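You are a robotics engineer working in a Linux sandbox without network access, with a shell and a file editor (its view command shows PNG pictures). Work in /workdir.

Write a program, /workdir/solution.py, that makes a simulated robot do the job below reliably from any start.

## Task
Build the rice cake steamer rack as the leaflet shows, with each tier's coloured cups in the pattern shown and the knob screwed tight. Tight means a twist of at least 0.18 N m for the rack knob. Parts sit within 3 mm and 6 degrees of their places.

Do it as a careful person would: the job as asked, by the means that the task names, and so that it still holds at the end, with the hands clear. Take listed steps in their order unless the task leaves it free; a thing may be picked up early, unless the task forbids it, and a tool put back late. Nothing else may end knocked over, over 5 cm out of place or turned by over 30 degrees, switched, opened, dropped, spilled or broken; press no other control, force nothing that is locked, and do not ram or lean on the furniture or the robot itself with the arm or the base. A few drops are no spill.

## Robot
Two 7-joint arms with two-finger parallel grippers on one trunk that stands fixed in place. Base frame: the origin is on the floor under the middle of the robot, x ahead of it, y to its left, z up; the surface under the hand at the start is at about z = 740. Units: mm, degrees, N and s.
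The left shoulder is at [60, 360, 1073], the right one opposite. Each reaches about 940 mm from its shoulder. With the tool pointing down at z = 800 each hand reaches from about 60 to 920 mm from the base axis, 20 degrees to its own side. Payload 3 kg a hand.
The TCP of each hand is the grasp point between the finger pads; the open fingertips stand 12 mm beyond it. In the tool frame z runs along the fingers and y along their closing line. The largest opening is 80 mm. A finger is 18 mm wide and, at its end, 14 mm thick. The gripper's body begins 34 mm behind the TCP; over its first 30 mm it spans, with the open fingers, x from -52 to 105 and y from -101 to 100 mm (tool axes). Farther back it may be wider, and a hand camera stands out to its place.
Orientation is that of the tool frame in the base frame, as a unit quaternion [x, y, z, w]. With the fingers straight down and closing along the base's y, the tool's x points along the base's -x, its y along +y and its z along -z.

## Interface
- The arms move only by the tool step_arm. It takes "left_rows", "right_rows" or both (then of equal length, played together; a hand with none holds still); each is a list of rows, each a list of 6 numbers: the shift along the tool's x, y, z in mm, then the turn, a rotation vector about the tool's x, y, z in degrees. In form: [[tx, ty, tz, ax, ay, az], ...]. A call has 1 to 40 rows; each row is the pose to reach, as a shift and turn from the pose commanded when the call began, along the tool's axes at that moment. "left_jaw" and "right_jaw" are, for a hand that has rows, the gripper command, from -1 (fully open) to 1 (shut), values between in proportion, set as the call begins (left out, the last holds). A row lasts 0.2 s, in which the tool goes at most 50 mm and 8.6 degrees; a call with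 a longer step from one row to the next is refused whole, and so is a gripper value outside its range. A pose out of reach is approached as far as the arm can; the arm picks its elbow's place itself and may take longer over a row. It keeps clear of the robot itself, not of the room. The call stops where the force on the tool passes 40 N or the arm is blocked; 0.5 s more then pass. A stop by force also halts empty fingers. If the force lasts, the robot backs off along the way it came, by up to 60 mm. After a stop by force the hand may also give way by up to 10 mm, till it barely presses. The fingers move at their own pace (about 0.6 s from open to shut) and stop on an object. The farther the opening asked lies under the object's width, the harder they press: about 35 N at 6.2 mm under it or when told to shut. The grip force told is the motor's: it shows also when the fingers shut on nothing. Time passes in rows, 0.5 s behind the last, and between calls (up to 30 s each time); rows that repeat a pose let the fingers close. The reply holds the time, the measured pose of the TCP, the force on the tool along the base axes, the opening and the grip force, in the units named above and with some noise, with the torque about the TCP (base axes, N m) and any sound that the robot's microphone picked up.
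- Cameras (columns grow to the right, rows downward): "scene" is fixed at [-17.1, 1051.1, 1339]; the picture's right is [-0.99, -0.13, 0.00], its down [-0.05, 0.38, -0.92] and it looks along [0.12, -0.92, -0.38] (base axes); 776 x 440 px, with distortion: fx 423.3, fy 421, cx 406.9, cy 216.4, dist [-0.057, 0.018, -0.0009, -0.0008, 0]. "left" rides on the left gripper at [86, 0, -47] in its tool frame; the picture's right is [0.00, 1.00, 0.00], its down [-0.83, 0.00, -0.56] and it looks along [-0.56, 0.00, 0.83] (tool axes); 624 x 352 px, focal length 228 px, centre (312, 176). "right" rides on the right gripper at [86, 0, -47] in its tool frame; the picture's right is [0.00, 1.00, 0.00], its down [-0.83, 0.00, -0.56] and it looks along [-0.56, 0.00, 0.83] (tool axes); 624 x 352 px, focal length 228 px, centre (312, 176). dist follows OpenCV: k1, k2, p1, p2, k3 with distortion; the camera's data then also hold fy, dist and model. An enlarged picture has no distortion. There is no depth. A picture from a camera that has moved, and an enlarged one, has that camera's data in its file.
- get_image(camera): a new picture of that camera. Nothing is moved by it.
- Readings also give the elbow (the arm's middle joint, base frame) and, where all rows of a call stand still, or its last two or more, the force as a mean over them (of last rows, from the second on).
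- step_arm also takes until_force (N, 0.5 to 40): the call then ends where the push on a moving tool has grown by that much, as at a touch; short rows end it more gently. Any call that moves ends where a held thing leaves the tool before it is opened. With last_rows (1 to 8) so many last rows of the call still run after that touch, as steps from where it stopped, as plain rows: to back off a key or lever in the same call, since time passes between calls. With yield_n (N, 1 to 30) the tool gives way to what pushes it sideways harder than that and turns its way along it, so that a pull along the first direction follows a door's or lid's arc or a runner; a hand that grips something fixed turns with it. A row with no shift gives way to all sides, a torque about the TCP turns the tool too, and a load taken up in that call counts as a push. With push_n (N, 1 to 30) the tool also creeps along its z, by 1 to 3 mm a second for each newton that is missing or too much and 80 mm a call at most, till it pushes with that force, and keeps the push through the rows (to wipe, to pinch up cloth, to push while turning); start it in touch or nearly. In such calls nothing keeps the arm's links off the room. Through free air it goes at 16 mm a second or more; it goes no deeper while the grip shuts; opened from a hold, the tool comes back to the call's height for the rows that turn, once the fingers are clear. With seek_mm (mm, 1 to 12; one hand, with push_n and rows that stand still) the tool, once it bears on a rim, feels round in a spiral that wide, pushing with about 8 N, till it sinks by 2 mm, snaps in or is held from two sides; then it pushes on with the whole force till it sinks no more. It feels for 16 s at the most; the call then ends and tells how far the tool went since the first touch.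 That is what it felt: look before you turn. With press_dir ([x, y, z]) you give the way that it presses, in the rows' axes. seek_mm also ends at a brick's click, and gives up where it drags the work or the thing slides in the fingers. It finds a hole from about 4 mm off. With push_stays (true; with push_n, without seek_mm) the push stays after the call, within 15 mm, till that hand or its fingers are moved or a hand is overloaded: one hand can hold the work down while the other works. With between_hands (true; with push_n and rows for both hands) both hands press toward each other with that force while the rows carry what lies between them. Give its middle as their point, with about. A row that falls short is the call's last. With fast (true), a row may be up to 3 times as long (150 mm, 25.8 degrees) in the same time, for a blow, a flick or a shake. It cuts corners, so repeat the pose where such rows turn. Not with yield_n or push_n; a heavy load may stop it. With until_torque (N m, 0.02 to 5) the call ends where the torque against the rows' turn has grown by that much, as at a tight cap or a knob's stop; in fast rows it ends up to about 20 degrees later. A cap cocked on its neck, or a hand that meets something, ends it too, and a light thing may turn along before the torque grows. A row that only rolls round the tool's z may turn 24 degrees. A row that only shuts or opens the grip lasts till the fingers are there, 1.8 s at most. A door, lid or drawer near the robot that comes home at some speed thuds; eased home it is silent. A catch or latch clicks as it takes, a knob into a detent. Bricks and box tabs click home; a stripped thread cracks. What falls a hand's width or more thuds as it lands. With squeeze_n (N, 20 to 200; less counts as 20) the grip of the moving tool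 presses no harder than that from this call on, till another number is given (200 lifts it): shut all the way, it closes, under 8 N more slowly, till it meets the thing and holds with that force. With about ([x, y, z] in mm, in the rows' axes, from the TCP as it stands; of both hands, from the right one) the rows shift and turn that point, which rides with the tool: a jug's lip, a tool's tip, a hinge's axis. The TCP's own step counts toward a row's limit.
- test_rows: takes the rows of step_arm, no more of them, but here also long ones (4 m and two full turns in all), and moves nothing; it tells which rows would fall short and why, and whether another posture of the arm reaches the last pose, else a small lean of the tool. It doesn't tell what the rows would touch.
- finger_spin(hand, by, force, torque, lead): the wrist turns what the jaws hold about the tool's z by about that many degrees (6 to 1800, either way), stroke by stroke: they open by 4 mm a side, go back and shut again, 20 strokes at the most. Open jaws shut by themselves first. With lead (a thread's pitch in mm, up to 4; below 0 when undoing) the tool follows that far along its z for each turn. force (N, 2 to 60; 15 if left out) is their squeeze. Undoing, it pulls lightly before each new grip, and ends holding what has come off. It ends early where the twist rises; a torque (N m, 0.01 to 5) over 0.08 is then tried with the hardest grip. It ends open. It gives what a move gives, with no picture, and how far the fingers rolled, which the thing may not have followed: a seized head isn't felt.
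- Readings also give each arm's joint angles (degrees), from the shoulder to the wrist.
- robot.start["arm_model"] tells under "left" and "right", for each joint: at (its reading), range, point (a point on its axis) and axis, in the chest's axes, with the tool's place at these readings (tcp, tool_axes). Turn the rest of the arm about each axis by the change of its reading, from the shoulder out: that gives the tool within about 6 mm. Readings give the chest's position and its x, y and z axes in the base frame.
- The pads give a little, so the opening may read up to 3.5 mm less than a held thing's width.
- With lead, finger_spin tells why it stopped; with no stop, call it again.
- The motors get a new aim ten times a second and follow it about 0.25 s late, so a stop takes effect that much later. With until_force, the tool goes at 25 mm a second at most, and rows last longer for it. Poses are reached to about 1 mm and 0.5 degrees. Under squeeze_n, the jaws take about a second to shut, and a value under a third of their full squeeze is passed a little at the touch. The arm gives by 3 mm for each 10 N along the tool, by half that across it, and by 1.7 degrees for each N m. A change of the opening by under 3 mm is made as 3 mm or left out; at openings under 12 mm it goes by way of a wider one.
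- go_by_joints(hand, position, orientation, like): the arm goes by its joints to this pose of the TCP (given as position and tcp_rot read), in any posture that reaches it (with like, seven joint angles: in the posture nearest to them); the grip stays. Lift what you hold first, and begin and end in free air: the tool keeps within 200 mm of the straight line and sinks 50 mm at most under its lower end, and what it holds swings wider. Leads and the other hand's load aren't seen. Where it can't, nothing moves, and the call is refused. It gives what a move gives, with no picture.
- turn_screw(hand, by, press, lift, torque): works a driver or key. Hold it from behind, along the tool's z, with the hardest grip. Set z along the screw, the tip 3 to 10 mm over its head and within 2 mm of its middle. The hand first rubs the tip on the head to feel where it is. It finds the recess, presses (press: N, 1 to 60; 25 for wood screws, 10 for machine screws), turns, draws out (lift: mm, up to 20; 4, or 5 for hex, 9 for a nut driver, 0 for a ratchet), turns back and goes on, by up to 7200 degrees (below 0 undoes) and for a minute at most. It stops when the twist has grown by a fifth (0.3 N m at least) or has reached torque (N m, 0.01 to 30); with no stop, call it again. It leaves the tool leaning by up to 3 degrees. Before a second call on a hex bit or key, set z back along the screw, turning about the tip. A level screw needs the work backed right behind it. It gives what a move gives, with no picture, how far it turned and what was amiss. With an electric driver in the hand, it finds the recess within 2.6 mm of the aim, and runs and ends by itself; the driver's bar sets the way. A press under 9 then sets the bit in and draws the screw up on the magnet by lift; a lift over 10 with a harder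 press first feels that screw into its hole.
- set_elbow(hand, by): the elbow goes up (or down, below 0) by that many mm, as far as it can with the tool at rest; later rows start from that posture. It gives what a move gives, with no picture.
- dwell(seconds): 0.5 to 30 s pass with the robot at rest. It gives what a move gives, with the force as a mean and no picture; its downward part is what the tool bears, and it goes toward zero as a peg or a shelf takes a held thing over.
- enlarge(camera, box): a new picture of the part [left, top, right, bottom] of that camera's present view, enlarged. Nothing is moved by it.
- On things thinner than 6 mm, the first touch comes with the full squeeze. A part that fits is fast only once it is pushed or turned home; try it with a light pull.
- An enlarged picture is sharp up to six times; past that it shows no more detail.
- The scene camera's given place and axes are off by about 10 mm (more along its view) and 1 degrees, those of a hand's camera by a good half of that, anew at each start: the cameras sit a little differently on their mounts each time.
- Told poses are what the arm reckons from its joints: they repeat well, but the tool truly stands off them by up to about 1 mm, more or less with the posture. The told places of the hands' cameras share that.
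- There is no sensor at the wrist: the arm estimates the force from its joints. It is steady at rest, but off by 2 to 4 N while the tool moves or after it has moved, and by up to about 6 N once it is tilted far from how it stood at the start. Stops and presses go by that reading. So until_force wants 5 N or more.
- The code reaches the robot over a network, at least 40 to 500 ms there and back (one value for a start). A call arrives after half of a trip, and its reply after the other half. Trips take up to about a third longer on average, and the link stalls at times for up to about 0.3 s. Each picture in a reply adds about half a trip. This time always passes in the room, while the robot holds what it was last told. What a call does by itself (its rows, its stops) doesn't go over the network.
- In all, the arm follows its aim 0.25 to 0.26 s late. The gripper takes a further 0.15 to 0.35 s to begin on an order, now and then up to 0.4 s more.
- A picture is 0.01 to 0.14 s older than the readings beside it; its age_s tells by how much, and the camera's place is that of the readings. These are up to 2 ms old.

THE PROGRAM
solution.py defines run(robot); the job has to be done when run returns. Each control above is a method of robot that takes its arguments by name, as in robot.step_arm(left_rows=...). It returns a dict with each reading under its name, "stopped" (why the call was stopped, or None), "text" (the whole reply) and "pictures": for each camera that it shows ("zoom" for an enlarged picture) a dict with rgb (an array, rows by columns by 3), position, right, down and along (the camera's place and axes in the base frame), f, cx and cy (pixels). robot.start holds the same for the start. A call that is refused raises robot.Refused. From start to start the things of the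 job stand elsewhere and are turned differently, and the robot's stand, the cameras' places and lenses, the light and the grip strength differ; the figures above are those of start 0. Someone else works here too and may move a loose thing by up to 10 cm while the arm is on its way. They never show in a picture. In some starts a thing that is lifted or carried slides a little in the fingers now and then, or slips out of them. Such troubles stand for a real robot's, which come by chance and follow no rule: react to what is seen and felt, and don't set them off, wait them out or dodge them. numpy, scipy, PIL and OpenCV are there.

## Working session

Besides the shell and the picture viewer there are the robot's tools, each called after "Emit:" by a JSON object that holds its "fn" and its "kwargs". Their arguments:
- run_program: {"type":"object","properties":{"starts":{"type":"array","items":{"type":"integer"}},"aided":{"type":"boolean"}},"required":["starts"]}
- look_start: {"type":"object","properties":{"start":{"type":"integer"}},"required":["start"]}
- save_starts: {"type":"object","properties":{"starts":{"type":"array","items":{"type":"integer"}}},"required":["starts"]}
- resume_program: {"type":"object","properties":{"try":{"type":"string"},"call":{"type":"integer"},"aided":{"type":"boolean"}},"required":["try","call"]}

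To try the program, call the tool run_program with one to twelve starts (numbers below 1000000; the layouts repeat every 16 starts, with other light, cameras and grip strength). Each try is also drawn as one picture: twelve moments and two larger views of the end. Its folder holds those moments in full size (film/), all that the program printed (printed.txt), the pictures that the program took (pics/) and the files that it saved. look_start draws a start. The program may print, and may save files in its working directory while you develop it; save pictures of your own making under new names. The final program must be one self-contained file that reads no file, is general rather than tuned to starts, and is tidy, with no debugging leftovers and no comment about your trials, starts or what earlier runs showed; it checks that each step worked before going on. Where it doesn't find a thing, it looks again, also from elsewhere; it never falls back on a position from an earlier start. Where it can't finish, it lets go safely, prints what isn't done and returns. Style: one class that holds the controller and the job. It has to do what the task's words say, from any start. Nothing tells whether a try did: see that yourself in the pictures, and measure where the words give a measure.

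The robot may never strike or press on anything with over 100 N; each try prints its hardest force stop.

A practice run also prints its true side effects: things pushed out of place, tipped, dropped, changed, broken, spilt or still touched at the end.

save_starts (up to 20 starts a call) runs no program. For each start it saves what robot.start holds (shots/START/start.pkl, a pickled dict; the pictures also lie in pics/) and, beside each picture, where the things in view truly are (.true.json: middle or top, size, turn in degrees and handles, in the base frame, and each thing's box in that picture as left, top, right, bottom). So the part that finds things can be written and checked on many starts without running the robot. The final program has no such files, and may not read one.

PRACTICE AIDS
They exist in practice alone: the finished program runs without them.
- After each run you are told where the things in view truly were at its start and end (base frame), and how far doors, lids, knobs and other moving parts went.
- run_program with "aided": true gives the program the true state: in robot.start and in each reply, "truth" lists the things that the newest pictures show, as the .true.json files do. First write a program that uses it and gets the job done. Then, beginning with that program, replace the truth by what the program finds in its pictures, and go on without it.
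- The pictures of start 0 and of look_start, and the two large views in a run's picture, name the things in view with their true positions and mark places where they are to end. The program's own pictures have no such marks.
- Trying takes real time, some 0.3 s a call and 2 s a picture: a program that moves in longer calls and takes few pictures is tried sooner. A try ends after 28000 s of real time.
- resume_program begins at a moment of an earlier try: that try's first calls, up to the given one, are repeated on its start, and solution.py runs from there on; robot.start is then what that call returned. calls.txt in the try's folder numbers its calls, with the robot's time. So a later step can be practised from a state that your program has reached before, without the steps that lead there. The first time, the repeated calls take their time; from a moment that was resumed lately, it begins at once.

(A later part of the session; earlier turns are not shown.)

```bash
cd /workdir; cat src/b_vision.py
```

```text
# ---------------------------------------------------------------- pictures

def camera_pose(picture):
    u, _, v = np.linalg.svd(np.array([picture['right'], picture['down'], picture['along']], float).T)
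    return np.array(picture['position'], float), u @ v


def aim(view, mount):
    """Sets a view's true eye and axes from the told ones and the error of the camera's mount."""
    eye, axes = view.told
    view.eye, view.axes = eye + axes @ mount[:3], axes @ turned(mount[3:])


def correct(view, camera):
    """Frees a view of its camera's mounting error and colour cast."""
    aim(view, camera.mount)
    view.rgb, view.maps = view.raw / camera.cast, {}
    view.grey = np.log(view.rgb.mean(2) + 8)
    return view


def project(view, points):
    q = (points - view.eye) @ view.axes
    return q[..., :2] / np.maximum(q[..., 2:], 1.0) * view.f + view.centre


def rays_of(view, pixels):
    return unit(np.c_[(pixels - view.centre) / view.f, np.ones(len(pixels))] @ view.axes.T)


def sample(image, pixels):
    pixels = np.asarray(pixels, np.float32)
    sheet = pixels if pixels.ndim == 3 else pixels.reshape(-1, 1, 2)
    values = cv2.remap(image, sheet, None, cv2.INTER_LINEAR, borderMode=cv2.BORDER_REPLICATE)
    return values.reshape(pixels.shape[:-1] + image.shape[2:])


def in_frame(view, pixels, border):
    return ((pixels > border) & (pixels < np.array(view.grey.shape[::-1]) - 1 - border)).all(-1)


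def in_sight(view, points):
    """Which points are in the frame and not behind the fingers of the camera's own hand."""
    p, R = view.tool
    eye, local = (view.eye - p) @ R, (points - p) @ R
    t = (10 - eye[0]) / (local[..., 0] - eye[0] - 1e-6)
    hit = eye + t[..., None] * (local - eye)
    y, z = np.abs(hit[..., 1]) - view.gap / 2, hit[..., 2]
    beside = (y < np.clip(-0.9 * z - 18, -1, 25) - 0.08 * view.gap) | (y > np.maximum(19, 14 - 1.2 * z)) | (z > 22)
    return in_frame(view, project(view, points), 3) & (beside | (t < 0) | (t > 0.97))


def plan_grid(region, step, z):
    xs, ys = np.arange(region[0], region[1], step), np.arange(region[2], region[3], step)
    return np.stack(np.broadcast_arrays(xs[:, None], ys[None], z), -1)


def around(p, radius):
    return p[0] - radius, p[0] + radius, p[1] - radius, p[1] + radius


def plan_picture(views, grid):
    """The pictures laid onto a level grid and averaged, and where any of them sees it."""
    total, count = np.zeros(grid.shape, np.float32), np.zeros(grid.shape[:2], np.float32)
    for view in views:
        weight = in_sight(view, grid) * 1e5 / ((grid - view.eye) ** 2).sum(2)
        total += weight[..., None] * (np.log(sample(view.rgb, project(view, grid)) + 8) - np.percentile(view.grey, 70))
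        count += weight
    return total / np.maximum(count, 1e-6)[..., None], count > 0


def patch_mean(image, mask):
    return cv2.filter2D(image, -1, mask / mask.sum())


def peaks_of(score, least, most):
    peaks = map(tuple, np.argwhere((score == ndimage.maximum_filter(score, 7)) & (score > least)))
    return sorted(peaks, key=lambda at: -score[at])[:most]


def vertex(a, b, c):
    """Offset of the top of the parabola through three neighbouring values."""
    return np.clip(0.5 * (a - c) / np.minimum(a + c - 2 * b, -1e-6), -1, 1)


# ---------------------------------------------------------------- plates, known by their steam holes

def dark_dots(view, p, R, half):
    """Dark dots in the plane of a pose, in that plane's coordinates."""
    step, blur = 0.8, 1.75
    ticks = np.arange(-half, half, step, dtype=np.float32)
    pixels = project(view, p + ticks[None, :, None] * R[:, 0] + ticks[:, None, None] * R[:, 1])
    flat = cv2.GaussianBlur(sample(view.grey, pixels), (0, 0), blur) * blur ** 2
    xx, yy = cv2.Sobel(flat, -1, 2, 0, ksize=1), cv2.Sobel(flat, -1, 0, 2, ksize=1)
    depth = xx + yy
    weakest = depth / 2 - np.hypot((xx - yy) / 2, cv2.Sobel(flat, -1, 1, 1, scale=0.25))
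    peak = (weakest == cv2.dilate(weakest, np.ones((5, 5)))) & (weakest > np.maximum(0.045, 0.2 * depth))
    j, i = np.array(np.nonzero((peak & in_frame(view, pixels, 4))[1:-1, 1:-1])) + 1
    return np.c_[ticks[i] + step * vertex(depth[j, i - 1], depth[j, i], depth[j, i + 1]),
                 ticks[j] + step * vertex(depth[j - 1, i], depth[j, i], depth[j + 1, i])]


def hole_errors(view, p, R, holes, pixels):
    points = p + holes @ R.T
    return (project(view, points) - pixels) * ((points - view.eye) @ view.axes[:, 2:]) / view.f


def fit_plate(view, p, R, dots, slack):
    """Fits the pattern of holes to the dots' pixels; slack is the doubt in height and in tilt."""
    def pose(x):
        return p + R @ x[:3], R @ turned(x[3:])

    def errors(x):
        prior = x / [50, 50, slack[0], slack[1], slack[1], 20]
        return np.r_[hole_errors(view, *pose(x), HOLES[matched], nearest[matched]).ravel() / 0.25, prior]

    x, tree = np.zeros(6), cKDTree(dots)
    for tolerance in (3.0, 2.0, 1.2, 0.9):
        q, Q = pose(x)
        nearest = dots[tree.query(project(view, q + HOLES @ Q.T))[1]]
        matched = np.linalg.norm(hole_errors(view, q, Q, HOLES, nearest), axis=1) < tolerance
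        if matched.sum() < 5:
            return Record(count=0)
        x = least_squares(errors, x, method='lm').x
    q, Q = pose(x)
    return Record(p=q, R=Q, view=view, holes=HOLES[matched], pixels=nearest[matched], count=matched.sum())


def find_plates(view, p, R, radius, slack, least=9):
    """Plates that show at least so many holes within a radius of the pose, best first."""
    dots = dark_dots(view, p, R, radius + 92)
    if len(dots) < least:
        return []
    edges, yaws = np.arange(-radius - 2, radius + 3, 2.0), np.arange(-30, 30, 2.0)
    votes = np.array([np.histogram2d(*(dots[:, None] - HOLES @ rz(yaw)[:2].T).reshape(-1, 2).T, (edges, edges))[0]
                      for yaw in yaws])
    votes = votes[:, 1:] + votes[:, :-1]
    votes = votes[:, :, 1:] + votes[:, :, :-1]
    plates = []
    while len(plates) < 5 and votes.max() >= 5:
        k, i, j = np.unravel_index(votes.argmax(), votes.shape)
        votes[:, max(i - 4, 0):i + 5, max(j - 4, 0):j + 5] = 0
        plates.append(fit_plate(view, p + R[:, :2] @ edges[[i + 1, j + 1]], R @ rz(yaws[k]),
                                project(view, p + dots @ R[:, :2].T), slack))
    return sorted((plate for plate in plates if plate.count >= least), key=lambda plate: -plate.count)


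def shows_bore(plate):
    """How much darker than its rim the middle is at the height of a tier's hub; the base has its rod there."""
    rim, bore = (sample(plate.view.grey, project(plate.view, plate.p + (circle(r, 12) + 35 * UP) @ plate.R.T))
                 for r in (8, 1.5))
    return np.percentile(rim, 20) - np.percentile(bore, 70)


def survey_plates(views):
    """Every plate in the pictures as last seen, latest first, each with the mean of shows_bore."""
    groups = []
    for view in views:
        for plate in find_plates(view, np.r_[view.eye[:2], TABLE + 13], LEVEL, 380, (8, 4), 12):
            same = [group for group in groups if apart(group[-1].p, plate.p) < 30]
            groups = [group for group in groups if not same or group is not same[0]] + [sum(same[:1], []) + [plate]]
    return [changed(group[-1], bore=np.mean([shows_bore(plate) for plate in group])) for group in groups[::-1]]


def colour_cast(plates):
    """The colour in which the grey steel of the plates shows, with a mean of about one."""
    spots = np.vstack([circle(radius, 30) for radius in (20, 40, 60, 80)])
    colours = np.log(np.vstack([sample(plate.view.raw, project(plate.view, plate.p + spots)) for plate in plates]) + 1)
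    return np.exp(np.median(colours - colours.mean(1, keepdims=True), axis=0))


def calibrate(sightings):
    """From sightings of the level base: the camera's errors, the base, and how far the sightings disagree."""
    p = np.r_[np.mean([plate.p[:2] for plate in sightings], axis=0), TABLE + BASE_HEIGHT]
    yaw = yaw_of(sightings[0].R)

    def errors(x, doubt):
        parts = [x[:6] / [10, 10, 10, 0.5, 0.5, 0.5], x[8:9] / doubt, x[10:] / 0.4]
        for plate, stray in zip(sightings, x[10:].reshape(-1, 3)):
            aim(plate.view, x[:6])
            R = rz(yaw_of(plate.R) + wrap(yaw + x[9] - yaw_of(plate.R), 60))
            parts.append(hole_errors(plate.view, p + x[6:9] + stray, R, plate.holes, plate.pixels).ravel() / 0.3)
        return np.concatenate(parts)

    start = np.zeros(10 + 3 * len(sightings))
    p[2] += BOARD * (least_squares(errors, start, method='lm', args=(8.0,)).x[8] > 0.65 * BOARD)
    x = least_squares(errors, start, method='lm', args=(0.4,)).x
    camera = Record(mount=x[:6], cast=colour_cast(sightings))
    return camera, Record(p=p + [x[6], x[7], 0], yaw=yaw + x[9]), np.abs(x[10:]).max()


# ---------------------------------------------------------------- round parts, known by their outlines

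def hue_strength(rgb, colour):
    red, blue = rgb[..., 0] - rgb[..., 1], rgb[..., 2] - rgb[..., 1]
    hue, saturation = HUES[colour]
    c, s = np.cos(np.radians(hue)), np.sin(np.radians(hue))
    return (red * c + blue * s - 1.7 * np.abs(blue * c - red * s)) / saturation


def likeness(view, colour):
    """Map from 0 to 1 of how well each pixel has a cup's colour or, with no colour, the knob's black."""
    if colour not in view.maps:
        rgb = cv2.GaussianBlur(view.rgb, (0, 0), 0.8)
        level = rgb.mean(2) + 8
        if colour:
            value = hue_strength(rgb, colour) / level * 2.2 - 0.3
        else:
            darkness = np.percentile(view.grey, 70) - np.log(level)
            value = (darkness - 0.4) / 0.6 - 3 * np.maximum(np.ptp(rgb, axis=2) / level - 0.25, 0)
        view.maps[colour] = np.clip(value, 0, 1).astype(np.float32)
    return view.maps[colour]


def outline(part, eye):
    """Points on the edges of a round part that show from the eye, their tangents, and points on their inner side."""
    shape, axis, tube = KINDS[part.kind], part.R[:, 2], part.kind == 'spacer'
    squash, foot = getattr(part, 'squash', LEVEL), -axis * shape.length / 2
    side = np.linalg.solve(squash, eye - part.p) - foot
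    height = side @ axis
    side += 1e-6 - height * axis
    away = np.linalg.norm(side)
    angles = np.radians(np.arange(-175, 180, 17.5 if tube else 10.0))
    rows = []
    for (z0, r0), (z1, r1) in shape.cones:
        slope = (r1 - r0) / (z1 - z0)
        limit = np.arccos(np.clip((r0 + slope * (height - z0)) / away, -1, 1))
        facing = np.abs(angles) < limit
        for z, r, end_shows in ((z0, r0, height < z0), (z1, r1, height > z1)):
            arcs = [(r, angles[facing != end_shows], (z0 + z1) / 2)]
            if tube and end_shows:
                arcs += [(r, angles[facing], z), (4.7, angles, z)]
            rows += [(radius * c, radius * s, z, -s, c, 0, inner)
                     for radius, arc, inner in arcs for c, s in zip(np.cos(arc), np.sin(arc))]
        if 0.2 < limit < np.pi - 0.2:
            rows += [((r0 + slope * (z - z0)) * c, (r0 + slope * (z - z0)) * s, z, slope * c, slope * s, 1, z)
                     for c, s in ((np.cos(limit), np.sin(limit)), (np.cos(limit), -np.sin(limit)))
                     for z in np.arange(z0 + 2, z1 - 1, 3.0)]
    rows = np.array(rows)
    for z, r in (end for cone in shape.cones for end in cone):
        t = (z - rows[:, 2]) / (height - rows[:, 2] + 1e-6)
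        through = np.linalg.norm(rows[:, :2] + t[:, None] * ([away, 0] - rows[:, :2]), axis=1)
        rows = rows[~np.where(t > 1e-3, (t < 1) & (through < r - 0.05), (through < r - 0.3) & (not tube))]
    frame, foot = np.array([side / away, np.cross(axis, side / away), axis]) @ squash, part.p + foot @ squash
    return foot + rows[:, :3] @ frame, unit(rows[:, 3:6]) @ frame, foot + rows[:, 6:] * frame[2]


def edge_search(view, part, span):
    """Looks across each outline point for the part's edge.

    Gives the points, how their images move with them, and the offset (mm), strength and noise of each edge.
    """
    if not in_frame(view, project(view, part.p), -40):
        return None
    points, tangents, inner = outline(part, view.eye)
    seen = in_sight(view, points)
    if seen.sum() < 12:
        return None
    points, pixels = points[seen], project(view, points[seen])
    along = unit(project(view, points + 0.1 * tangents[seen]) - pixels)
    normal = along[:, ::-1] * [1, -1]
    normal *= np.sign(((pixels - project(view, inner[seen])) * normal).sum(1, keepdims=True))
    scale = view.f / max((part.p - view.eye) @ view.axes[:, 2], 30)
    n = int(max(2, span * scale))
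    ticks = np.arange(-n - 4, n + 5)

    def profile(image):
        across = pixels[:, None] + ticks[None, :, None] * normal[:, None]
        return sum(sample(image, across + k * along[:, None]) for k in (-1.2, 0, 1.2)) / 3

    rgb = profile(view.rgb)
    level = rgb.mean((1, 2))[:, None] + 15
    if part.kind == 'spacer':
        change = rgb[:, 4:-2] - rgb[:, 2:-4]
        response = np.linalg.norm(change - 0.5 * change.mean(2, keepdims=True), axis=2) / level
        strength = np.minimum(response / 0.1, 1)
        merit = strength + 0.3 * response
    else:
        trait = hue_strength(rgb, part.colour) if part.colour else -rgb.mean(2)
        response = np.maximum(trait[:, 2:-4] - trait[:, 4:-2], 0) / level
        like = profile(likeness(view, part.colour))
        drop = np.maximum(like[:, :-6] + like[:, 1:-5] - like[:, 5:-1] - like[:, 6:], 0)
        strength, merit = np.minimum(drop, 1), drop * response
    peak = (response[:, 1:-1] >= response[:, :-2]) & (response[:, 1:-1] >= response[:, 2:])
    best = (merit[:, 1:-1] * peak * np.exp(-0.5 * (ticks[4:-4] / n) ** 2)).argmax(1)
    k = np.arange(len(points))
    offset = ticks[4:-4][best] + vertex(*(response[k, best + j] for j in range(3)))
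    gradient = np.c_[normal, -(normal * (pixels - view.centre)).sum(1) / view.f] @ view.axes.T
    gradient *= view.f / scale / ((points - view.eye) @ view.axes[:, 2:])
    noise = np.full(len(k), max(0.35, 0.6 / scale))
    return points, gradient, offset / scale, strength[k, best + 1] * peak[k, best], noise


def fit_outline(views, guess, spans, slack):
    """Fits a round part to the pictures; slack is the doubt in place, height and tilt."""
    part = changed(guess, quality=0.0)
    prior = 1 / np.array([slack[0], slack[0], slack[1]] + [np.radians(slack[2])] * 3) ** 2
    for span in spans:
        found = [edges for edges in (edge_search(view, part, span) for view in views) if edges]
        if not found:
            return changed(guess, quality=0.0)
        points, gradient, offset, strength, noise = map(np.concatenate, zip(*found))
        J = np.c_[gradient, np.cross(points - part.p, gradient)]
        so_far, x = np.r_[part.p - guess.p, np.cross(guess.R[:, 2], part.R[:, 2])], np.zeros(6)
        for spread in (0.6, 0.4, 0.25, 0.2):
            weight = strength / (1 + ((offset - J @ x) / np.maximum(noise, spread * span)) ** 2) ** 2 / (2 * noise) ** 2
            x = np.linalg.solve(J.T @ (J * weight[:, None]) + np.diag(prior), J.T @ (weight * offset) - prior * so_far)
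        axis = part.R[:, 2]
        part.p, part.R = part.p + x[:3], turned(np.degrees(x[3:] - axis * (x[3:] @ axis))) @ part.R
        part.quality = float(np.mean(strength * (np.abs(offset - J @ x) < 2 * noise)))
    return part


def refit(views, part, slack):
    """A part measured anew near its last pose; its quality is 0.5 or more where the pictures show it there."""
    if part.kind != 'tier':
        spans = (5, 4, 3, 2, 1.5, 1.5)
        fit = fit_outline(views, part, spans, slack)
        return changed(fit, quality=fit.quality - 0.12 * (part.kind == 'spacer'))
    plates = find_plates(views[-1], part.p - TIER_MIDDLE * part.R[:, 2], part.R, 3 * slack[0], slack[1:], 7)
    if not plates:
        return changed(part, quality=0.0)
    return changed(part, p=plates[0].p + TIER_MIDDLE * plates[0].R[:, 2], R=plates[0].R, quality=1.0)


def refit_resting(views, part):
    """A loose part measured anew: upright on the table or a board, unless it fits clearly better in another pose."""
    fits = [refit(views, part, (4, 2.5, 6))]
    for support in (TABLE, TABLE + BOARD) if part.kind != 'tier' and tilt_of(part.R) < 45 else ():
        upright = changed(part, p=np.r_[part.p[:2], support + KINDS[part.kind].length / 2], R=rz(yaw_of(part.R)))
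        fits.append(refit(views, upright, (4, 0.5, 0.2)))
    return max(fits, key=lambda fit: fit.quality - 0.05 * (fit is fits[0]))


def refit_held(view, held):
    """A hold measured anew: the part may have slid down or turned between the pads."""
    p, R = view.tool
    squash = R @ CUP_SQUASH @ R.T if held.kind == 'cup' else LEVEL

    def fitted(turn, slide):
        guess = changed(held, p=p + R @ turn @ held.p - slide * UP, R=R @ turn @ held.R, squash=squash)
        return refit([view], guess, (1.5, 1.5, 6))

    fit = fitted(LEVEL, 0)
    if fit.quality < 0.8:
        others = [fitted(turned(turn), slide) for slide in (0, 4) for turn in (0 * UP, *circle(12, 4))]
        fit = max([fit] + others, key=lambda other: other.quality - 0.08 * (other is not fit))
    return changed(held, p=(fit.p - p) @ R, R=R.T @ fit.R, quality=fit.quality)


def distinct(parts):
    """The parts in their order, without those that repeat an earlier one."""
    return [part for k, part in enumerate(parts) if all(np.linalg.norm(part.p - other.p) > 25 for other in parts[:k])]


def find_round(views, kind, colour, grid, allowed, most):
    """Cups of one colour, or knobs, on the allowed part of a level grid, best first."""
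    seen = [in_sight(view, grid) for view in views]
    mean = sum(ok * sample(likeness(view, colour), project(view, grid)) for view, ok in zip(views, seen)) / (sum(seen) + 0.3)
    blur, surround = (2.5, 0.3) if colour else (2.0, 1.0)
    score = allowed * (ndimage.gaussian_filter(mean, blur) - surround * ndimage.gaussian_filter(mean, 8))
    leaning = [(22, azimuth) for azimuth in range(0, 360, 90)]
    fallen = [(75, azimuth) for azimuth in range(0, 360, 45)] + [(180, 0)]
    parts = []
    for at in peaks_of(score, 0.3 if colour else 0.2, most + 4):
        fits = []
        for handicap, rests in ((0, [(0, 0)]), (0.02, leaning), (0.06, fallen)):
            for lean, azimuth in rests if all(merit < 0.8 for merit, _ in fits) else ():
                guess = Record(kind=kind, colour=colour, p=grid[at], R=rz(azimuth) @ ry(lean))
                fit = fit_outline(views, guess, (10, 7, 5, 4, 3, 2, 2), (15, 6, 15))
                fits.append((fit.quality - handicap, fit))
        best = max(fits, key=lambda pair: pair[0])[1]
        if best.quality > 0.5:
            parts.append(changed(best, merit=best.quality + min(score[at], 0.6)))
    return distinct(sorted(parts, key=lambda part: -part.merit))


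def find_spacers(views, allowed):
    """What may be the spacer, best first: standing it shows its bore, lying it shows as a grey bar."""
    u, v = np.mgrid[-18:19, -18:19] * 2.0
    guesses = []
    for support in (TABLE, TABLE + BOARD):
        grid = plan_grid(WORK_AREA, 2.0, support + 52)
        picture, seen = plan_picture(views, grid)
        grey = picture.mean(2)
        rim = np.min([patch_mean(grey, np.hypot(u - x, v - y) < 2.1) for x, y, _ in circle(8, 8)], axis=0)
        score = (rim - patch_mean(grey, np.hypot(u, v) < 3)) * seen * allowed(grid)
        guesses += [(grid[at] - 26 * UP, LEVEL, score[at]) for at in peaks_of(score, 0.12, 6)]

        grid = plan_grid(WORK_AREA, 2.0, support + 14)
        picture, seen = plan_picture(views, grid)
        trait = picture - 0.85 * picture.mean(2, keepdims=True)
        scores = []
        for c, s, _ in circle(1, 24)[:12]:
            along, across = np.abs(u * c + v * s), v * c - u * s
            bar = patch_mean(trait, (along < 24) & (np.abs(across) < 9))
            sides = [bar - patch_mean(trait, (along < 24) & (np.abs(across - aside) < 3)) for aside in (-16, 16)]
            sides.append(bar - patch_mean(trait, (np.abs(along - 32) < 3) & (np.abs(across) < 9)))
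            way = unit(sides[0] + sides[1])
            scores.append(3 * np.min([(side * way).sum(2) for side in sides], axis=0) - 0.5 * np.ptp(bar, axis=2))
        score, best = np.max(scores, 0) * seen * allowed(grid), np.argmax(scores, 0)
        guesses += [(grid[at] - 3 * UP, rz(15 * best[at]) @ ry(90), score[at]) for at in peaks_of(score, 0.08, 25)]
    parts = []
    for p, R, score in guesses:
        fit = fit_outline(views, Record(kind='spacer', colour=None, p=p, R=R), (5, 4, 3, 2, 1.5), (6, 1.5, 8))
        if fit.quality > 0.5:
            parts.append(changed(fit, merit=fit.quality + 0.15 * min(score, 1)))
    return distinct(sorted(parts, key=lambda part: -part.merit))


# ---------------------------------------------------------------- the leaflet and the free table

def matched_points(views):
    """Places of printed features that two of the pictures share."""
    sift, found, points = cv2.SIFT_create(contrastThreshold=0.02), [], []
    for view in views:
        keys, marks = sift.detectAndCompute(view.rgb.mean(2).astype(np.uint8), None)
        if len(keys) > 2:
            found.append((view.eye, rays_of(view, np.array([key.pt for key in keys])), marks))
    for k, (eye_a, rays_a, marks_a) in enumerate(found):
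        for eye_b, rays_b, marks_b in found[:k]:
            if not 100 < np.linalg.norm(eye_a - eye_b) < 380:
                continue
            for best, second in cv2.BFMatcher().knnMatch(marks_a, marks_b, k=2):
                if best.distance < 0.8 * second.distance:
                    a, b = rays_a[best.queryIdx], rays_b[best.trainIdx]
                    s, t = np.linalg.lstsq(np.c_[a, -b], eye_b - eye_a, rcond=None)[0]
                    if np.linalg.norm(eye_a + s * a - eye_b - t * b) < 3 and min(s, t) > 150:
                        points.append(eye_a + s * a)
    return np.reshape(points, (-1, 3))


def find_leaflet(views):
    """The leaning leaflet: the middle of its foot, its turn, half its width and points on its face."""
    points = matched_points(views)
    points = points[points[:, 2] > TABLE + 20]
    if len(points) < 25:
        return None
    terms = np.c_[np.ones(len(points)), points[:, 1], points[:, 2] - TABLE]
    trios = np.random.default_rng(0).integers(len(points), size=(300, 3))
    planes = [np.linalg.lstsq(terms[trio], points[trio, 0], rcond=None)[0] for trio in trios]
    on = max((np.abs(terms @ plane - points[:, 0]) < 4 for plane in planes if abs(plane[1]) < 1 and 0 < plane[2] < 1),
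             key=np.sum, default=np.zeros(1))
    if on.sum() < 20:
        return None
    x, skew, slope = np.linalg.lstsq(terms[on], points[on, 0], rcond=None)[0]
    R = rz(-np.degrees(np.arctan(skew)))
    along = (points[on] - [x, 0, 0]) @ R[:, 1]
    low, high = np.percentile(along[np.abs(along - np.median(along)) < 350], [1, 99])
    p, half = [x, 0, TABLE] + R[:, 1] * (low + high) / 2, max(LEAFLET_WIDTH - (high - low) / 2, LEAFLET_WIDTH / 2 + 5)
    face = [p + R @ [slope * R[0, 0] * z, y, z]
            for y in np.linspace(-half, half, 38) for z in np.linspace(0, LEAFLET_HEIGHT, 26)]
    return Record(p=p, R=R, half=half, face=np.array(face))


def flat_spots(views):
    """Spots near the middle of the table, and for each the strongest edge that the pictures show round it."""
    grid = plan_grid((320, 740, -420, 460), 4.0, TABLE + BOARD / 2)
    picture, seen = plan_picture(views, grid)
    edges = np.linalg.norm(np.gradient(cv2.GaussianBlur(picture, (0, 0), 1.0), axis=(0, 1)), axis=(0, 3))
    rough = ndimage.maximum_filter(edges + ~seen, 19)
    return grid[10:-10:4, 10:-10:4].reshape(-1, 3) - BOARD / 2 * UP, rough[10:-10:4, 10:-10:4].ravel()
```

```bash
cd /workdir; sed -n 1,330p src/c_builder.py
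```

```text
# ---------------------------------------------------------------- the job

class RackBuilder:
    """Finds the parts and builds the rack, one hand at a time. A setback raises RuntimeError and leads to a new survey."""

    def __init__(self, robot):
        self.robot, self.readings = robot, robot.start
        self.hand, self.held, self.origin = 'left', None, None
        self.told_mount, self.cameras = {}, {}
        for hand in SIDES:
            (p, R), (eye, axes) = self.pose(hand), camera_pose(robot.start['pictures'][hand])
            self.told_mount[hand] = (eye - p) @ R, R.T @ axes
        self.rack = self.leaflet = self.spots = None
        self.loose, self.doubted, self.unreached = [], [], []
        self.surveys, self.tight = 0, False

        def seat(kind, height, colour=None, ring=0):
            offset = height * UP + (RING_CIRCLE * rz(60 * ring)[:, 0] if colour else 0)
            return Record(kind=kind, colour=colour, offset=offset, ring=ring, filled=False)

        self.lower = [seat('cup', 15, colour, ring) for ring, colour in enumerate(LOWER_PATTERN)]
        self.upper = [seat('cup', TIER_RISE + 14, colour, ring) for ring, colour in enumerate(UPPER_PATTERN)]
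        self.spacer, self.tier, self.knob = seat('spacer', 27), seat('tier', TIER_RISE + TIER_MIDDLE), seat('knob', 113)
        self.steps = {'lower cups': self.lower, 'spacer': [self.spacer], 'tier': [self.tier],
                      'upper cups': self.upper, 'knob': [self.knob]}
        self.seats = sum(self.steps.values(), [])

    def run(self):
        finished, progress = False, []
        while not finished and len(progress) < SETBACKS and progress.count(max(progress, default=0)) < SETBACKS_IN_A_ROW:
            finished = self.attempt(self.let_go, self.survey, self.build)
            progress.append(sum(seat.filled for seat in self.seats))
        for _ in range(3):
            if self.attempt(self.let_go, lambda: self.use(None)):
                break
        undone = [name for name, seats in self.steps.items() if not all(seat.filled for seat in seats)]
        undone += ['tightening the knob'] * (not self.tight)
        print('The rack is built.' if finished else f"Not done: {', '.join(undone) or 'the last check'}.")

    def attempt(self, *actions):
        try:
            for action in actions:
                action()
        except (RuntimeError, self.robot.Refused) as setback:
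            print('Setback:', setback)
            return False
        return True

    def build(self):
        for seats in self.steps.values():
            empty = [seat for seat in seats if not seat.filled]
            # The far rings come first: with no neighbours yet, the hand may come at them from any side.
            for seat in sorted(empty, key=lambda seat: -apart(self.part_in(seat).p, SHOULDERS['left'])):
                self.fill(seat)
            if empty:
                self.inspect()
            if self.tier.filled and not self.knob.filled:
                self.align_tier()
        if not self.tight:
            self.screw_knob()
            self.inspect()
        if not self.tight:
            raise RuntimeError('the knob is not screwed all the way down')

    # ------------------------------------------------------------ moving

    def pose(self, hand=None):
        hand = hand or self.hand
        return np.array(self.readings[f'{hand}_position'], float), Rotation.from_quat(self.readings[f'{hand}_tcp_rot']).as_matrix()

    def reading(self, name):
        return self.readings[f'{self.hand}_{name}']

    def step(self, rows, gap=None, **options):
        """Plays rows with the hand at work; gives the reason if it was stopped."""
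        if gap is not None:
            options[f'{self.hand}_jaw'] = float(np.clip(1 - gap / 40, -1, 1))
        self.readings = self.robot.step_arm(**{f'{self.hand}_rows': np.array(rows, float).tolist()}, **options)
        if self.held and self.reading('finger_gap') < KINDS[self.held.kind].width / 2:
            kind, self.held = self.held.kind, None
            raise RuntimeError(f'the {kind} slipped out of the fingers')
        return self.readings['stopped']

    def follow(self, poses, **options):
        """Goes through the poses; tells whether a guarded move met something."""
        for first in range(0, len(poses), 40):
            (p, R), part = self.pose(), poses[first:first + 40]
            stopped = self.step([[*(q - p) @ R, *rotation_vector(R.T @ Q)] for q, Q in part], **options)
            if stopped and 'until_force' in options:
                return True
            if stopped:
                raise RuntimeError(f'the {self.hand} arm was {stopped}')
            if np.linalg.norm(self.pose()[0] - part[-1][0]) > 12 or angle_between(self.pose()[1], part[-1][1]) > 6:
                self.unreached.append((self.hand, *poses[-1]))
                raise RuntimeError(f'the {self.hand} arm fell short')
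        return False

    def move(self, p, R, step=12):
        self.follow(paced(*line(self.hand, self.pose(), (p, R)), step))

    def settle(self, p, R, within=0.3):
        for _ in range(5):
            if np.linalg.norm(self.pose()[0] - p) < within and angle_between(self.pose()[1], R) < 0.5:
                break
            self.move(p, R)

    def touch(self, p, R, step=5, force=6):
        """Goes gently towards a pose; tells whether it met something."""
        return self.follow(paced(*line(self.hand, self.pose(), (p, R)), step), until_force=force)

    def roll(self, angle, step, **options):
        angles = np.linspace(0, angle, int(abs(angle) / step) + 2)[1:]
        return self.step([[0, 0, 0, 0, 0, a] for a in [*angles, angle]], **options)

    def lifted(self, p, R):
        """The poses raised, where need be, till the hand and its load pass over the rack."""
        ceiling = TABLE + BOARD + BASE_HEIGHT + ROD_TOP + 14 + 23 * self.knob.filled
        height = np.maximum(p[..., 2], ceiling + depth_below(R, hand_boxes(64, self.held)))
        return p + np.multiply.outer(height - p[..., 2], UP), R

    def rise(self):
        p, R = self.lifted(*self.pose())
        if p[2] > self.pose()[0][2] + 4:
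            self.move(p, R, 20)

    def travel(self, p, R, gap=None):
        """Goes to a pose, or above it, high over the rack and clear of the leaflet."""
        self.rise()
        a, b = posture(self.hand, *self.pose()), posture(self.hand, *self.lifted(p, R))
        boxes, routes = hand_boxes(80, self.held), []
        for radius, height in ((np.inf, 0), (560, 0), (420, 0), (520, TABLE + 330)):
            corners = [a, *(np.r_[min(q[0], radius), q[1], max(q[2], height), q[3:]] for q in (a, b)), b]
            legs = [self.lifted(*swing(self.hand, u, v)) for u, v in zip(corners, corners[1:]) if (u != v).any()]
            poses = [pose for leg in legs for pose in paced(*leg, 42)]
            room = clearance(*map(np.array, zip(*poses)), boxes, self.leaflet.face) if self.leaflet and poses else [0]
            routes.append((min(room), poses))
            if min(room) >= min(room[0], room[-1]) - 1:
                routes = routes[-1:]
                break
        self.follow(max(routes, key=lambda route: route[0])[1], gap=gap)

    def use(self, hand):
        """Parks the other hand, or both. An upper arm that has wound round over many moves is unwound there."""
        for other, side in SIDES.items():
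            parking = np.array([400, 560 * side, TABLE + 320])
            wound = abs(self.readings[f'{other}_joint angles'][2]) > 40
            if wound or other != hand and np.linalg.norm(self.pose(other)[0] - parking) > 30:
                self.hand = other
                self.travel(parking, DOWN)
            if wound:
                self.readings = self.robot.go_by_joints(hand=other, position=parking.tolist(), orientation=[0, 1, 0, 0],
                                                        like=PARKED_JOINTS)
        self.hand = hand or self.hand

    def hands(self):
        return sorted(SIDES, key=lambda hand: hand != self.hand)

    def shut(self, kind):
        self.step([[0] * 6], gap=0, squeeze_n=KINDS[kind].squeeze)
        if abs(self.reading('finger_gap') - KINDS[kind].width) > 4:
            raise RuntimeError(f'the fingers did not close on the {kind}')

    def open(self, gap):
        self.held = None
        self.step([[0] * 6], gap=gap)

    # ------------------------------------------------------------ looking

    def look(self, zoom=1, at=None):
        """A picture from the hand at work, enlarged about its middle or about a place."""
        if zoom == 1:
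            picture = self.robot.get_image(camera=self.hand)['pictures'][self.hand]
        else:
            whole = self.robot.start['pictures'][self.hand]
            size, middle = np.array(whole['rgb'].shape[1::-1]), np.array([whole['cx'], whole['cy']])
            if at is not None:
                (p, R), (eye, axes) = self.pose(), self.told_mount[self.hand]
                q = ((at - p) @ R - eye) @ axes
                middle = middle + whole['f'] * q[:2] / q[2]
            half = size / 2 / zoom
            middle = np.clip(middle, half, size - half)
            picture = self.robot.enlarge(camera=self.hand, box=np.r_[middle - half, middle + half].tolist())['pictures']['zoom']
        told = camera_pose(picture)
        R = told[1] @ self.told_mount[self.hand][1].T
        view = Record(hand=self.hand, told=told, tool=(told[0] - R @ self.told_mount[self.hand][0], R),
                      gap=self.reading('finger_gap'), raw=np.asarray(picture['rgb'], np.float32),
                      f=picture['f'], centre=np.array([picture['cx'], picture['cy']]) - 0.5)
        return correct(view, self.cameras.get(self.hand, UNCALIBRATED))

    def look_from(self, p, R, zoom=1):
        """A picture from this pose, or from the nearest that the arm reaches with ease."""
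        far = reach(self.hand, *self.lifted(p, R))
        outward = unit((p - SHOULDERS[self.hand]) * [1, 1, 0])
        self.travel(p + 1.2 * (np.clip(far, 240, 690) - far) * outward, R)
        return self.look(zoom)

    def look_at_rack(self, bearing, elevation, distance, zoom=1):
        top = self.top_plate()
        return self.look_from(*look_pose(top, heading(top - SHOULDERS[self.hand]) + bearing, elevation, distance), zoom)

    def survey(self):
        """Looks over the whole table with both hands, each time from somewhat different places."""
        aside = 40 * min(self.surveys, 1) * rz(130.0 * self.surveys)[:, 0]
        self.surveys += 1
        R, views = ry(19) @ DOWN, []
        for hand in self.hands():
            self.use(hand)
            for x, y in SURVEY_EYES:
                views.append(self.look_from([x, y * SIDES[hand], TABLE + 390] + aside - R @ CAMERA, R))
        self.leaflet = self.leaflet or find_leaflet(views)
        if len(self.cameras) < len(SIDES):
            self.calibrate_cameras(views)
            views = [correct(view, self.cameras[view.hand]) for view in views]
        self.leaflet = find_leaflet(views) or self.leaflet
        if not self.leaflet and self.surveys < 3:
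            raise RuntimeError('the leaflet is not in sight')
        close_views = self.check_seats() if self.surveys > 1 else []
        self.spots = flat_spots(views)
        self.find_loose(views, close_views)

    def calibrate_cameras(self, views):
        bases = [plate for plate in survey_plates(views) if plate.bore < 0.35]
        if not bases:
            raise RuntimeError('the base is not in sight')
        self.rack = Record(p=np.r_[bases[0].p[:2], TABLE + BASE_HEIGHT], yaw=yaw_of(bases[0].R))
        for hand in [hand for hand in self.hands() if hand not in self.cameras]:
            self.use(hand)
            sightings = []
            for look in CALIBRATION_LOOKS:
                view = self.look_at_rack(*look, zoom=1.8)
                sightings += find_plates(view, self.rack.p, rz(self.rack.yaw), 40, (10, 1), 12)[:1]
            if len(sightings) < len(CALIBRATION_LOOKS) - (self.surveys > 1):
                raise RuntimeError('the base is no longer where it was')
            camera, self.rack, disagreement = calibrate(sightings)
            if disagreement > 2:
                raise RuntimeError('the pictures of the base disagree')
            self.cameras[hand] = camera
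        self.rack.yaw = self.rack.base_yaw = -90 + wrap(self.rack.yaw + 90, 60)

    def open_table(self, points, margin=0):
        """Which points are beside the rack and not under or behind the leaflet."""
        free = apart(points, self.rack.p) > 105 + margin
        if self.leaflet:
            local = (points - self.leaflet.p) @ self.leaflet.R
            free &= (local[..., 0] < -5 - margin) | (np.abs(local[..., 1]) > self.leaflet.half + margin)
        return free

    def vacant(self, points, margin=0):
        """Which points are on the open table and clear of the loose parts."""
        free = self.open_table(points, margin)
        for part in self.loose:
            free &= apart(points, part.p) > margin + (95 if part.kind == 'tier' else 30)
        return free

    def find_loose(self, views, close_views):
        """Finds the parts that the empty seats still need, on the table or astray on the rack."""
        def keep(parts, count):
            for part in parts:
                part.merit -= 0.15 * sum(apart(part.p, p) < 20 for p in self.doubted)
            self.loose += distinct(sorted(parts, key=lambda part: -part.merit))[:count]

        self.loose = []
        if not self.tier.filled:
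            keep([Record(kind='tier', colour=None, p=plate.p + TIER_MIDDLE * plate.R[:, 2], R=plate.R, merit=plate.bore)
                  for plate in survey_plates(views) if self.open_table(plate.p)], 1)
        table = plan_grid(WORK_AREA, 4.0, TABLE + 18)
        rack = plan_grid(around(self.rack.p, 130), 4.0, self.top_plate()[2] + 19)
        astray = apart(rack, self.rack.p) < 105
        for seat in self.upper + [self.knob] if self.tier.filled else self.lower:
            astray &= ~(seat.filled & (apart(rack, self.part_in(seat).p) < 25))
        for kind, colour in [('cup', colour) for colour in HUES] + [('knob', None)]:
            count = sum((seat.kind, seat.colour, seat.filled) == (kind, colour, False) for seat in self.seats)
            if count:
                found = find_round(views, kind, colour, table, self.open_table(table) if colour else self.vacant(table), count)
                if close_views and len(found) < count:
                    found += [part for part in find_round(close_views, kind, colour, rack, astray, count)
                              if not any(seat.filled and np.linalg.norm(self.part_in(seat).p - part.p) < 8 for seat in self.seats)]
                keep(found, count)
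        if not self.spacer.filled:
            keep(find_spacers(views, self.vacant), 1)

    def notice_newcomers(self, view, part):
        """Adds cups that have come to stand near a part since the survey; tells whether there are any."""
        grid = plan_grid(around(part.p, 130), 4.0, TABLE + 18)
        allowed = self.vacant(grid, 10) & self.open_table(grid, 25)
        found = [cup for colour in HUES for cup in find_round([view], 'cup', colour, grid, allowed, 1)
                 if cup.quality > 0.65 and self.vacant(cup.p, 10)]
        self.loose += found
        return bool(found)

    def forget(self, part):
        self.loose = [other for other in self.loose if other.kind != part.kind or np.linalg.norm(other.p - part.p) > 15]

    # ------------------------------------------------------------ the rack

    def top_plate(self):
        return self.rack.p + TIER_RISE * self.tier.filled * UP

    def part_in(self, seat):
        """The part as it is to sit."""
        return Record(kind=seat.kind, colour=seat.colour, p=self.rack.p + rz(self.rack.yaw) @ seat.offset,
                      R=rz(self.rack.yaw + 60 * seat.ring))

    def plate_at(self, view, p, radius):
        plates = find_plates(view, p, rz(self.rack.yaw), radius, (1.0, 0.25))
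        return next((plate for plate in plates if abs(plate.p[2] - p[2]) < 4), None)

    def track_rack(self, view, radius):
        """Measures the rack anew by its top plate; tells whether the picture shows that within the radius."""
        plate = self.plate_at(view, self.top_plate(), radius)
        if plate:
            turn = wrap(yaw_of(plate.R) - self.rack.yaw, 60)
            if not self.tier.filled or apart(plate.p, self.rack.p) > 8:
                self.rack.base_yaw += turn
            self.rack.p, self.rack.yaw = np.r_[plate.p[:2], self.rack.p[2]], self.rack.yaw + turn
        return bool(plate)

    def find_rack(self):
        """Looks for the rack from two sides, and from farther off if need be; gives the pictures that show it as it stands."""
        views, aside = [], (15, 0, -15)[self.surveys % 3]
        for bearing, elevation, distance in INSPECTION_LOOKS + CALIBRATION_LOOKS + INSPECTION_LOOKS:
            view, before = self.look_at_rack(bearing + aside, elevation, distance), self.rack.p
            if self.spacer.filled and not self.tier.filled and not self.held:       # it may have slid home by itself
                self.tier.filled = bool(self.plate_at(view, before + TIER_RISE * UP, 14))
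            if self.track_rack(view, 140):
                views = views * bool(apart(before, self.rack.p) < 4) + [view]
            if len(views) == 2:
                return views
        raise RuntimeError('the rack is not in sight')
```

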